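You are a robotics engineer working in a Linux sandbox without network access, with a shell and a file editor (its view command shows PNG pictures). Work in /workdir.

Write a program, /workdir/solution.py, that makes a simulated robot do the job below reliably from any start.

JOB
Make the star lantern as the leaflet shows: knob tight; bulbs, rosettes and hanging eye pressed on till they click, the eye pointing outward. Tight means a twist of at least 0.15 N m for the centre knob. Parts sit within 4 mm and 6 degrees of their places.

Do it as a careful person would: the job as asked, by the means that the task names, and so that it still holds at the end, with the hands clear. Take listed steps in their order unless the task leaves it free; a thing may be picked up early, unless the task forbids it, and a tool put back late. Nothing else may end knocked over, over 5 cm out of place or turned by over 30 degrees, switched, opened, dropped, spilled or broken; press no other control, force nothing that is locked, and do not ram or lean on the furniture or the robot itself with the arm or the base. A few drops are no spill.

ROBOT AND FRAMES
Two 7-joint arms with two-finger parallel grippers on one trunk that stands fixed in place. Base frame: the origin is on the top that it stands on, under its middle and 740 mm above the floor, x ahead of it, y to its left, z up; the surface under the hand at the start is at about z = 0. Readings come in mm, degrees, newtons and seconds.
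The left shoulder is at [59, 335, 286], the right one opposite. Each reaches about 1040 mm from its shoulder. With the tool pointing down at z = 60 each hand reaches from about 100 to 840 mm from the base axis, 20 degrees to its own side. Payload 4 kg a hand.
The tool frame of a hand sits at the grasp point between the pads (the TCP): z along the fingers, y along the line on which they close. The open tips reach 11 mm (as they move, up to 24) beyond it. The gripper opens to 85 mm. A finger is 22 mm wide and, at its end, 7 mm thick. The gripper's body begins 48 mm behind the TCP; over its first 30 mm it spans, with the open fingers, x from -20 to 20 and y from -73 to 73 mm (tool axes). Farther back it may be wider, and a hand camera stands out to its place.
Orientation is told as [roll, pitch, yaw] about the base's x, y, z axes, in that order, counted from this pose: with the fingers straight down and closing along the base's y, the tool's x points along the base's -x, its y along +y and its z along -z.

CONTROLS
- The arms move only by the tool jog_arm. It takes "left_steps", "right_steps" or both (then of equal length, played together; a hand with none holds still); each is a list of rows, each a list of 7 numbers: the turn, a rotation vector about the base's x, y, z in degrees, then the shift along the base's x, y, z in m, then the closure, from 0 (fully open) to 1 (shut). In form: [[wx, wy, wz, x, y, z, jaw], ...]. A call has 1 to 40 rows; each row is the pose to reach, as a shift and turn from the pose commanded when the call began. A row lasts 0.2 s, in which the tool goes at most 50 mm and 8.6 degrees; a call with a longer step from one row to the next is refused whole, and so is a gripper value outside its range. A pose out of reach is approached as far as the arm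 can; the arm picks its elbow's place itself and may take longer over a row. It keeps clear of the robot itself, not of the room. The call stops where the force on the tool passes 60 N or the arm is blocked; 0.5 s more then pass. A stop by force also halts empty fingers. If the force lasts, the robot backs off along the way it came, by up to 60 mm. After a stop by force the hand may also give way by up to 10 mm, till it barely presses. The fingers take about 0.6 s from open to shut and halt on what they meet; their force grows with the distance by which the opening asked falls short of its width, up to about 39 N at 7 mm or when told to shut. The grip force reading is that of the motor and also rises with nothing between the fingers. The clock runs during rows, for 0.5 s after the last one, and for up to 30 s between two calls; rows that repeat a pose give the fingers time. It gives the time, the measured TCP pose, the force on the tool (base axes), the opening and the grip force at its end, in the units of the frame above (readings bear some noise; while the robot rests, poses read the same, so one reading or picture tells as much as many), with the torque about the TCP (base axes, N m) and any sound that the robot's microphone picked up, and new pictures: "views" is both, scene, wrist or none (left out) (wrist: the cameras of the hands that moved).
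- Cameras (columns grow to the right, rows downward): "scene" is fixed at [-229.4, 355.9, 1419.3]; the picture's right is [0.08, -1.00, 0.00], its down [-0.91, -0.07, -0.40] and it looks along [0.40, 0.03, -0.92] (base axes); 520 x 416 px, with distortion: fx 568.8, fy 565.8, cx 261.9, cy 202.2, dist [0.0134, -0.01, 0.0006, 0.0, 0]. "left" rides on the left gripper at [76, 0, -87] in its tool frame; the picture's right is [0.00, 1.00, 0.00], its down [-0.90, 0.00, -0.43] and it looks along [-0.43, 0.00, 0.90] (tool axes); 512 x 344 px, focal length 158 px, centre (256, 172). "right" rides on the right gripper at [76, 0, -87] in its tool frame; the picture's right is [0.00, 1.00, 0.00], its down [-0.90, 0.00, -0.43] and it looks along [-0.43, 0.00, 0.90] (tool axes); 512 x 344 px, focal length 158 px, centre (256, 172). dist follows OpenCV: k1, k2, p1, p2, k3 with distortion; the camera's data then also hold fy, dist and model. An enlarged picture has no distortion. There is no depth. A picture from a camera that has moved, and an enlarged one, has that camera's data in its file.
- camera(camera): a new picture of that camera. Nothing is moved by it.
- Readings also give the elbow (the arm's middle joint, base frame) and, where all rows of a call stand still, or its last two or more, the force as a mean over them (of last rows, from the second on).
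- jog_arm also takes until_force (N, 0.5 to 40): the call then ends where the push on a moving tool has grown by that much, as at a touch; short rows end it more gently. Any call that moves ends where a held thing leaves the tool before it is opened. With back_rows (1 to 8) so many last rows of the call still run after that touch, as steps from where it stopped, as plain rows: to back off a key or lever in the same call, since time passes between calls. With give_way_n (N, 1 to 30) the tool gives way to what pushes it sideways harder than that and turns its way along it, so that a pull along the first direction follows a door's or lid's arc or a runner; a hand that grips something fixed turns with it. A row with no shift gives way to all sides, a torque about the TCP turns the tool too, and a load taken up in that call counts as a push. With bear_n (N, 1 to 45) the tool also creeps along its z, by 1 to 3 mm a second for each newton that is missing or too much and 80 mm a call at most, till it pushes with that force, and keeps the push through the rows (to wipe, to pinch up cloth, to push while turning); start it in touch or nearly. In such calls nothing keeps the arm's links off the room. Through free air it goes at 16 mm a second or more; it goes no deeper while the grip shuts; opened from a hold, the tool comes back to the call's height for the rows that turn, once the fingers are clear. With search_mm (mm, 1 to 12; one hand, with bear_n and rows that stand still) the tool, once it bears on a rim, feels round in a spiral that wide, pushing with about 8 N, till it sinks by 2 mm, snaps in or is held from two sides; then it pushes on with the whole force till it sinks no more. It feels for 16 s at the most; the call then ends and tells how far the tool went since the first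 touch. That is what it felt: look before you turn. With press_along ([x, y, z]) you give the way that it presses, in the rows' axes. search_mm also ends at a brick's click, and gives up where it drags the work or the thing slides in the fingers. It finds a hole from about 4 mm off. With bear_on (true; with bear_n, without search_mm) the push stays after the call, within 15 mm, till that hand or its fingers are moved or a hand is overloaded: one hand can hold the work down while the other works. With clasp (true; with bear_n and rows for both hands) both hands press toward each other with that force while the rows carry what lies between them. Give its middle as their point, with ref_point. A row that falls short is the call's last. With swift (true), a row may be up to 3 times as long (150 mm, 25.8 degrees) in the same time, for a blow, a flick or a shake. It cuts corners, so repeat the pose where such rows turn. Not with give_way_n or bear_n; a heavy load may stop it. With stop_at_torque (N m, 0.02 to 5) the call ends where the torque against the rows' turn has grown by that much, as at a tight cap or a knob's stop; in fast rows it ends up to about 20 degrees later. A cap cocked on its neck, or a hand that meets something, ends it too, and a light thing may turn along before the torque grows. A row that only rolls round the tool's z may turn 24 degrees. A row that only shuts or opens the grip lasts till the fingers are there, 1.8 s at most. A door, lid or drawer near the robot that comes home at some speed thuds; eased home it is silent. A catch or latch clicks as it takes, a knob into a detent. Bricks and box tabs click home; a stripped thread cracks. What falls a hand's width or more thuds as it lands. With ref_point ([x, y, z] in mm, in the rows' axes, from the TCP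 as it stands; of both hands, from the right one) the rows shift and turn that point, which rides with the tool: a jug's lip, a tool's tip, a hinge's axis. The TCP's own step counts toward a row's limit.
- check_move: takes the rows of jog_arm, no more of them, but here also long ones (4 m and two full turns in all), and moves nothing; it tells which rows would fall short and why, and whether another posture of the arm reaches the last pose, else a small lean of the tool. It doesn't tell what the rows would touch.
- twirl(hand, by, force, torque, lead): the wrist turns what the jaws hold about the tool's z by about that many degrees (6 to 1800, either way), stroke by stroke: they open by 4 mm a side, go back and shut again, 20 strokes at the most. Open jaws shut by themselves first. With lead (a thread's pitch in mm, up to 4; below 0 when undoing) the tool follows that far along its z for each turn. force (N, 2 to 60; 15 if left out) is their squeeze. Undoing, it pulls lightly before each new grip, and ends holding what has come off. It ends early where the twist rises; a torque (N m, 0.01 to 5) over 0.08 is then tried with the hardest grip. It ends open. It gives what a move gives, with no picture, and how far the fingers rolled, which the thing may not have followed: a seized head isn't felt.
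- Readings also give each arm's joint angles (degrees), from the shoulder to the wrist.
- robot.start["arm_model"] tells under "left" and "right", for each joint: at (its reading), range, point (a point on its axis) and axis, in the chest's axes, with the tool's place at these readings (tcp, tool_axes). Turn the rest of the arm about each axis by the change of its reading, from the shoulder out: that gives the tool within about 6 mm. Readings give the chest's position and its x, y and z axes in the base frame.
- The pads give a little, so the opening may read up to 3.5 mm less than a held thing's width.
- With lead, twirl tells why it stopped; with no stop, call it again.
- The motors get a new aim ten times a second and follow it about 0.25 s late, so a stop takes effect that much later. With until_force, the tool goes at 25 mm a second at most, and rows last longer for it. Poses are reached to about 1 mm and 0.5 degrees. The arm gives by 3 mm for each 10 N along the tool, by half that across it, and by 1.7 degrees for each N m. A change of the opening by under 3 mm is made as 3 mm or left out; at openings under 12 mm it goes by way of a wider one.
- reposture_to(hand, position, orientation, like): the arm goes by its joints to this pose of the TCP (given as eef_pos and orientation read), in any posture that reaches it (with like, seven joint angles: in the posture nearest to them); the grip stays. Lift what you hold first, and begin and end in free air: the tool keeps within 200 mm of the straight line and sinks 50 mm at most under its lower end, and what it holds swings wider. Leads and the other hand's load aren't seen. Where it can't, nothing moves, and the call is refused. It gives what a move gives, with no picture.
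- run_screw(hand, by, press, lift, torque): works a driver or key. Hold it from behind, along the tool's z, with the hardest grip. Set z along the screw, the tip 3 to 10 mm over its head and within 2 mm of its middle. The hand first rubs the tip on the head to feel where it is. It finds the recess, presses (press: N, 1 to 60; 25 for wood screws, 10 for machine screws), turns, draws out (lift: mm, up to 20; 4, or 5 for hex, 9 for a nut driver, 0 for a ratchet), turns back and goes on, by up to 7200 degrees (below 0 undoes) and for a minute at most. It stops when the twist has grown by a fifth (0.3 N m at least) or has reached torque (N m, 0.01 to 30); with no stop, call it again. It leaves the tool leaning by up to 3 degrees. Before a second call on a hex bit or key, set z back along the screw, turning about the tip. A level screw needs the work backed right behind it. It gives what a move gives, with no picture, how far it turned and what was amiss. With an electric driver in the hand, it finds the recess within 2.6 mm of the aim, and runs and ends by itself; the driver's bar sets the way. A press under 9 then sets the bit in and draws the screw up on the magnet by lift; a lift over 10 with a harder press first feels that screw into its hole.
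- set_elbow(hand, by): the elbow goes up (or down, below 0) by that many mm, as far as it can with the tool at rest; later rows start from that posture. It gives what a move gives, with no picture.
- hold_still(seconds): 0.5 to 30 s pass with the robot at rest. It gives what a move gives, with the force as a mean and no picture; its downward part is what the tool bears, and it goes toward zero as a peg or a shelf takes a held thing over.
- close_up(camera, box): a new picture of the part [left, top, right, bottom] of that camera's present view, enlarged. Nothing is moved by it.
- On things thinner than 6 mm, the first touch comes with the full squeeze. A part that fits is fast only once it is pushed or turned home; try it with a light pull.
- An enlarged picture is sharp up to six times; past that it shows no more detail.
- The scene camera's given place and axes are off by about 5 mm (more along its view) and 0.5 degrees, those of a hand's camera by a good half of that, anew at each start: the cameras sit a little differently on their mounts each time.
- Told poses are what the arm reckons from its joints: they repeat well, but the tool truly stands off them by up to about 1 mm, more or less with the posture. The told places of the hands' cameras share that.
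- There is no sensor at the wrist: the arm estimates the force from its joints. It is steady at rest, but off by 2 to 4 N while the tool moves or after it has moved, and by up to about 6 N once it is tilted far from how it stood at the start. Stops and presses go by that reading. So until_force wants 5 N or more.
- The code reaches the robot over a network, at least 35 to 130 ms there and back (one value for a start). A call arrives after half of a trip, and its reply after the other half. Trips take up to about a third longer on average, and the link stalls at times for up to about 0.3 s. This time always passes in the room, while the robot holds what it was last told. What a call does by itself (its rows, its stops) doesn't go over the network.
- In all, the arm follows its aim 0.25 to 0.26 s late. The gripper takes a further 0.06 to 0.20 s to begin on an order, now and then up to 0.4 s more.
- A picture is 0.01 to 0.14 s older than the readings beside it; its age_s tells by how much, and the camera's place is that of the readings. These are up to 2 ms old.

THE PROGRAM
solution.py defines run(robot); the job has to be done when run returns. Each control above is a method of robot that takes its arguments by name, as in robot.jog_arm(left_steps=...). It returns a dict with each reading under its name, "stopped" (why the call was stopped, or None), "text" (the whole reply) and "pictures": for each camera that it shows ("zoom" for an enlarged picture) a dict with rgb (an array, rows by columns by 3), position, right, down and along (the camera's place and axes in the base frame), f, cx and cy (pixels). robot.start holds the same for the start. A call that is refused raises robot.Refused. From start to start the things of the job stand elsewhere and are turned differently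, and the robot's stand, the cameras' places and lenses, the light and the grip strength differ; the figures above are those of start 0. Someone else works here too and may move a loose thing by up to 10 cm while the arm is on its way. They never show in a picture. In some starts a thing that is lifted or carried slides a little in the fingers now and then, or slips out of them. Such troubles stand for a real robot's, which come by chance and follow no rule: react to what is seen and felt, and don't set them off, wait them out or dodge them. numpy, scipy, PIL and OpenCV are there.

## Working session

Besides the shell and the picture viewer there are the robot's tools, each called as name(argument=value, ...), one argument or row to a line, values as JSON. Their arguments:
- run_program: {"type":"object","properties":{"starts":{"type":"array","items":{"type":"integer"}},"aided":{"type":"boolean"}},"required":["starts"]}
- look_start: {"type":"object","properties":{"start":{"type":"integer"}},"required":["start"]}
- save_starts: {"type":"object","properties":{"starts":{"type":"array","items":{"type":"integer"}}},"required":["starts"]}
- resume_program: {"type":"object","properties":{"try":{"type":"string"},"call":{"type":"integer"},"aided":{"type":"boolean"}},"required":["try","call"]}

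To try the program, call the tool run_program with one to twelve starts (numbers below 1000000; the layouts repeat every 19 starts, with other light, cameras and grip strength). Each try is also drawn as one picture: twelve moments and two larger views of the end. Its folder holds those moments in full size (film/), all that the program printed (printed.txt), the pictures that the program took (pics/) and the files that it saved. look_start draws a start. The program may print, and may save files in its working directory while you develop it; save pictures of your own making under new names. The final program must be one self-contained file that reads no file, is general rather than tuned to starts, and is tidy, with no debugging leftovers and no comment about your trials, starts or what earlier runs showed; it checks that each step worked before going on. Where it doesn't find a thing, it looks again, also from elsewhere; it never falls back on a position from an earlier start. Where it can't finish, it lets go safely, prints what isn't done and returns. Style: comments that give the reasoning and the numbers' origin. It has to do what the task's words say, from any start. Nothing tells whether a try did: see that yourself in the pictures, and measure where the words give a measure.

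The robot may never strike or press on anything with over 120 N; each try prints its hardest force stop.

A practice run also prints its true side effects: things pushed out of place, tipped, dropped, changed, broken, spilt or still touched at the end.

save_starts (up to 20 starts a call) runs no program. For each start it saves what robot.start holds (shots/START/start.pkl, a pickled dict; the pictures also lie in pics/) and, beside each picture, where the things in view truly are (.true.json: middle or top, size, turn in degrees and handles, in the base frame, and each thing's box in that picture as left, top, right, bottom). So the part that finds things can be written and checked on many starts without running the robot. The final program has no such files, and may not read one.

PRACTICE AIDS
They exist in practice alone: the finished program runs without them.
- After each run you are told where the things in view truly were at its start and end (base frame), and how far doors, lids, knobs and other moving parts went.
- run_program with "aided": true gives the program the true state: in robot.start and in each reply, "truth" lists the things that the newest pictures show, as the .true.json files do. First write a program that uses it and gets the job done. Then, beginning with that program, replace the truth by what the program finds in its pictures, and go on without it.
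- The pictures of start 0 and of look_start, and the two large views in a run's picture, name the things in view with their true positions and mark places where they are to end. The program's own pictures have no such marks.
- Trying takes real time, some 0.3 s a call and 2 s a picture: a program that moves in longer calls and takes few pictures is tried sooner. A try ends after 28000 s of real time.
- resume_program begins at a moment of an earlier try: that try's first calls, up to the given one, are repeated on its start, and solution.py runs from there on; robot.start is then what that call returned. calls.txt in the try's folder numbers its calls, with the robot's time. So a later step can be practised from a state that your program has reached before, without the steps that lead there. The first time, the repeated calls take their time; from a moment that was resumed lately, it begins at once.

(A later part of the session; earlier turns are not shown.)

View /workdir/v/t.png

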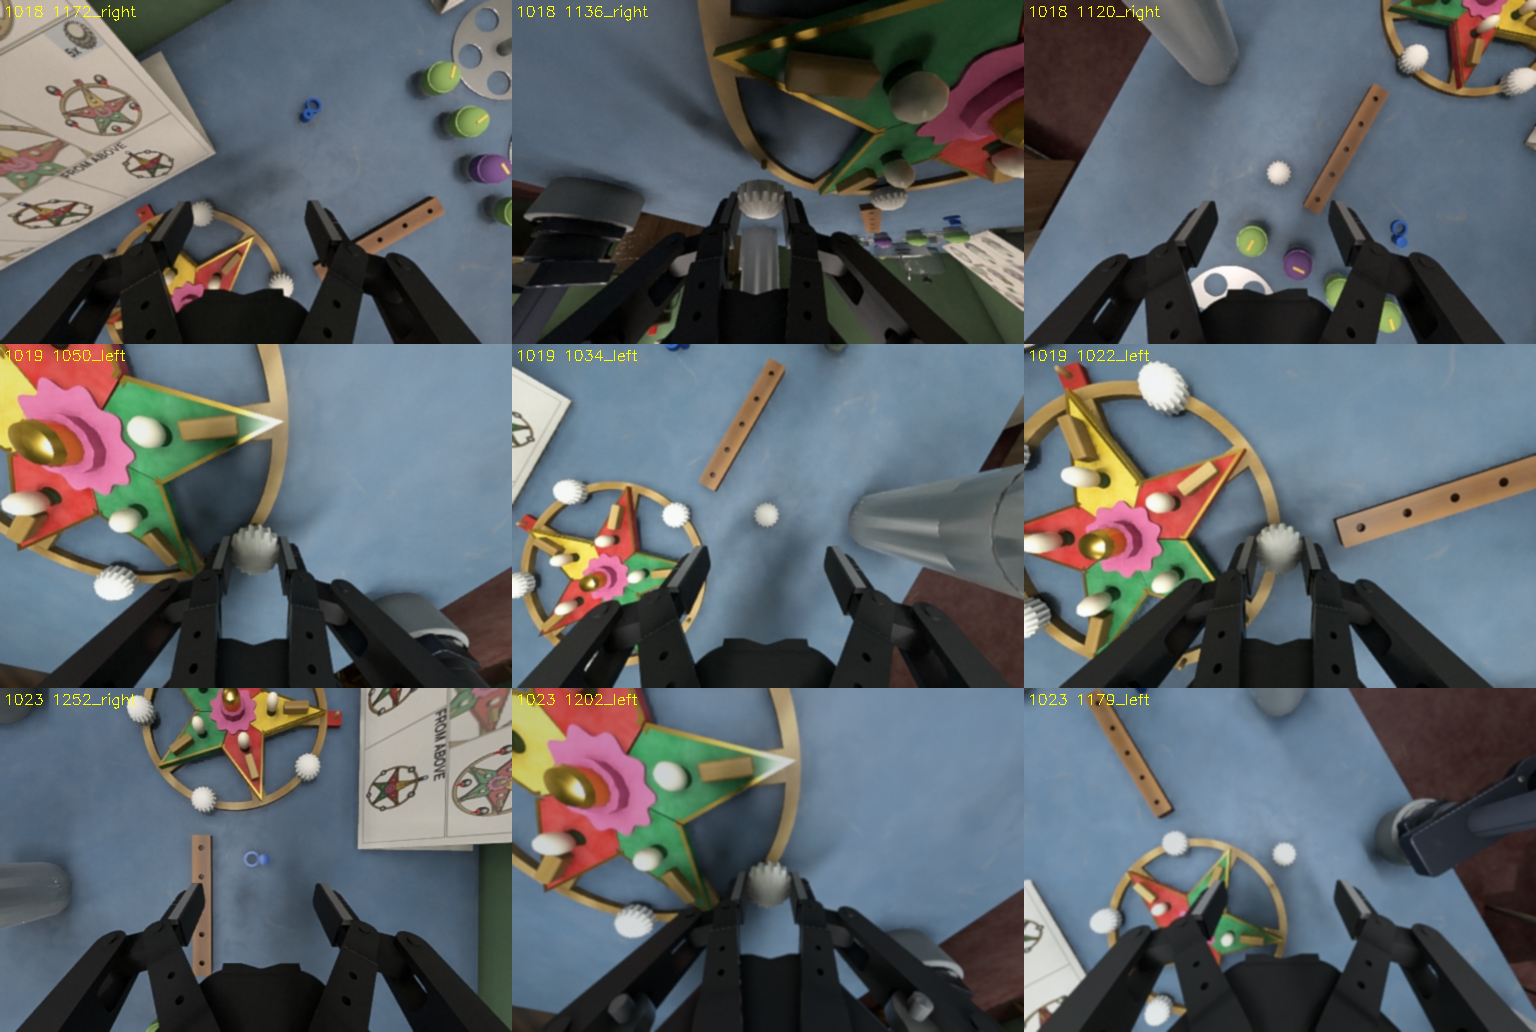

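```bash
cd /workdir && cmp solution.py runs/031_start1023/solution.py && echo same; grep -nE "open\(|pickle|truth|imwrite|imread|TODO|debug" solution.py; grep -nE "print\(" solution.py; grep -niE '(#|""").*\b(trials?|starts?|runs?|tested|observed|earlier|practice|logs?)\b' solution.py | cut -c1-150; awk 'length>120' solution.py | wc -l
```

```text
same
827:    def is_open(self, point):
1563:            if self.table.is_open(point) and all(length(point - other) > kind.size / 2 for other in places):
1674:                      if 15 < length(place - point) < around_it and self.table.is_open(place)
1693:                pose = self.inspect(kind, place) if self.table.is_open(place) else None
1918:            print(f"{kind.name}: pressed on with 44 N, but no click was heard")
2046:                print(f"{what}: {setback}")
2063:            print("Not done:", ", ".join(kind.name for kind, _ in STEPS[len(self.mounted):]))
224:# In the plane (log red/green, log blue/green) each colour lies on a ray from the origin; shade
430:        # Equal steps in the picture are unequal ones on an edge that runs into the distance.
604:    """Poses from start to goal, at most `step` mm and `swing` degrees apart."""
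660:        """Runs through the poses, one a row."""
801:    """How high things stand on the table, on a grid whose first index runs along x."""
1232:    """Poses in which the part could be laid on the table; the index runs over spots, then headings."""
1513:        """Brings a camera over the point, if possible at that angle to the earlier views. Gives its hand."""
1968:        """Runs the knob down its thread till it stays behind twice running. False if it isn't on the post."""
0
```

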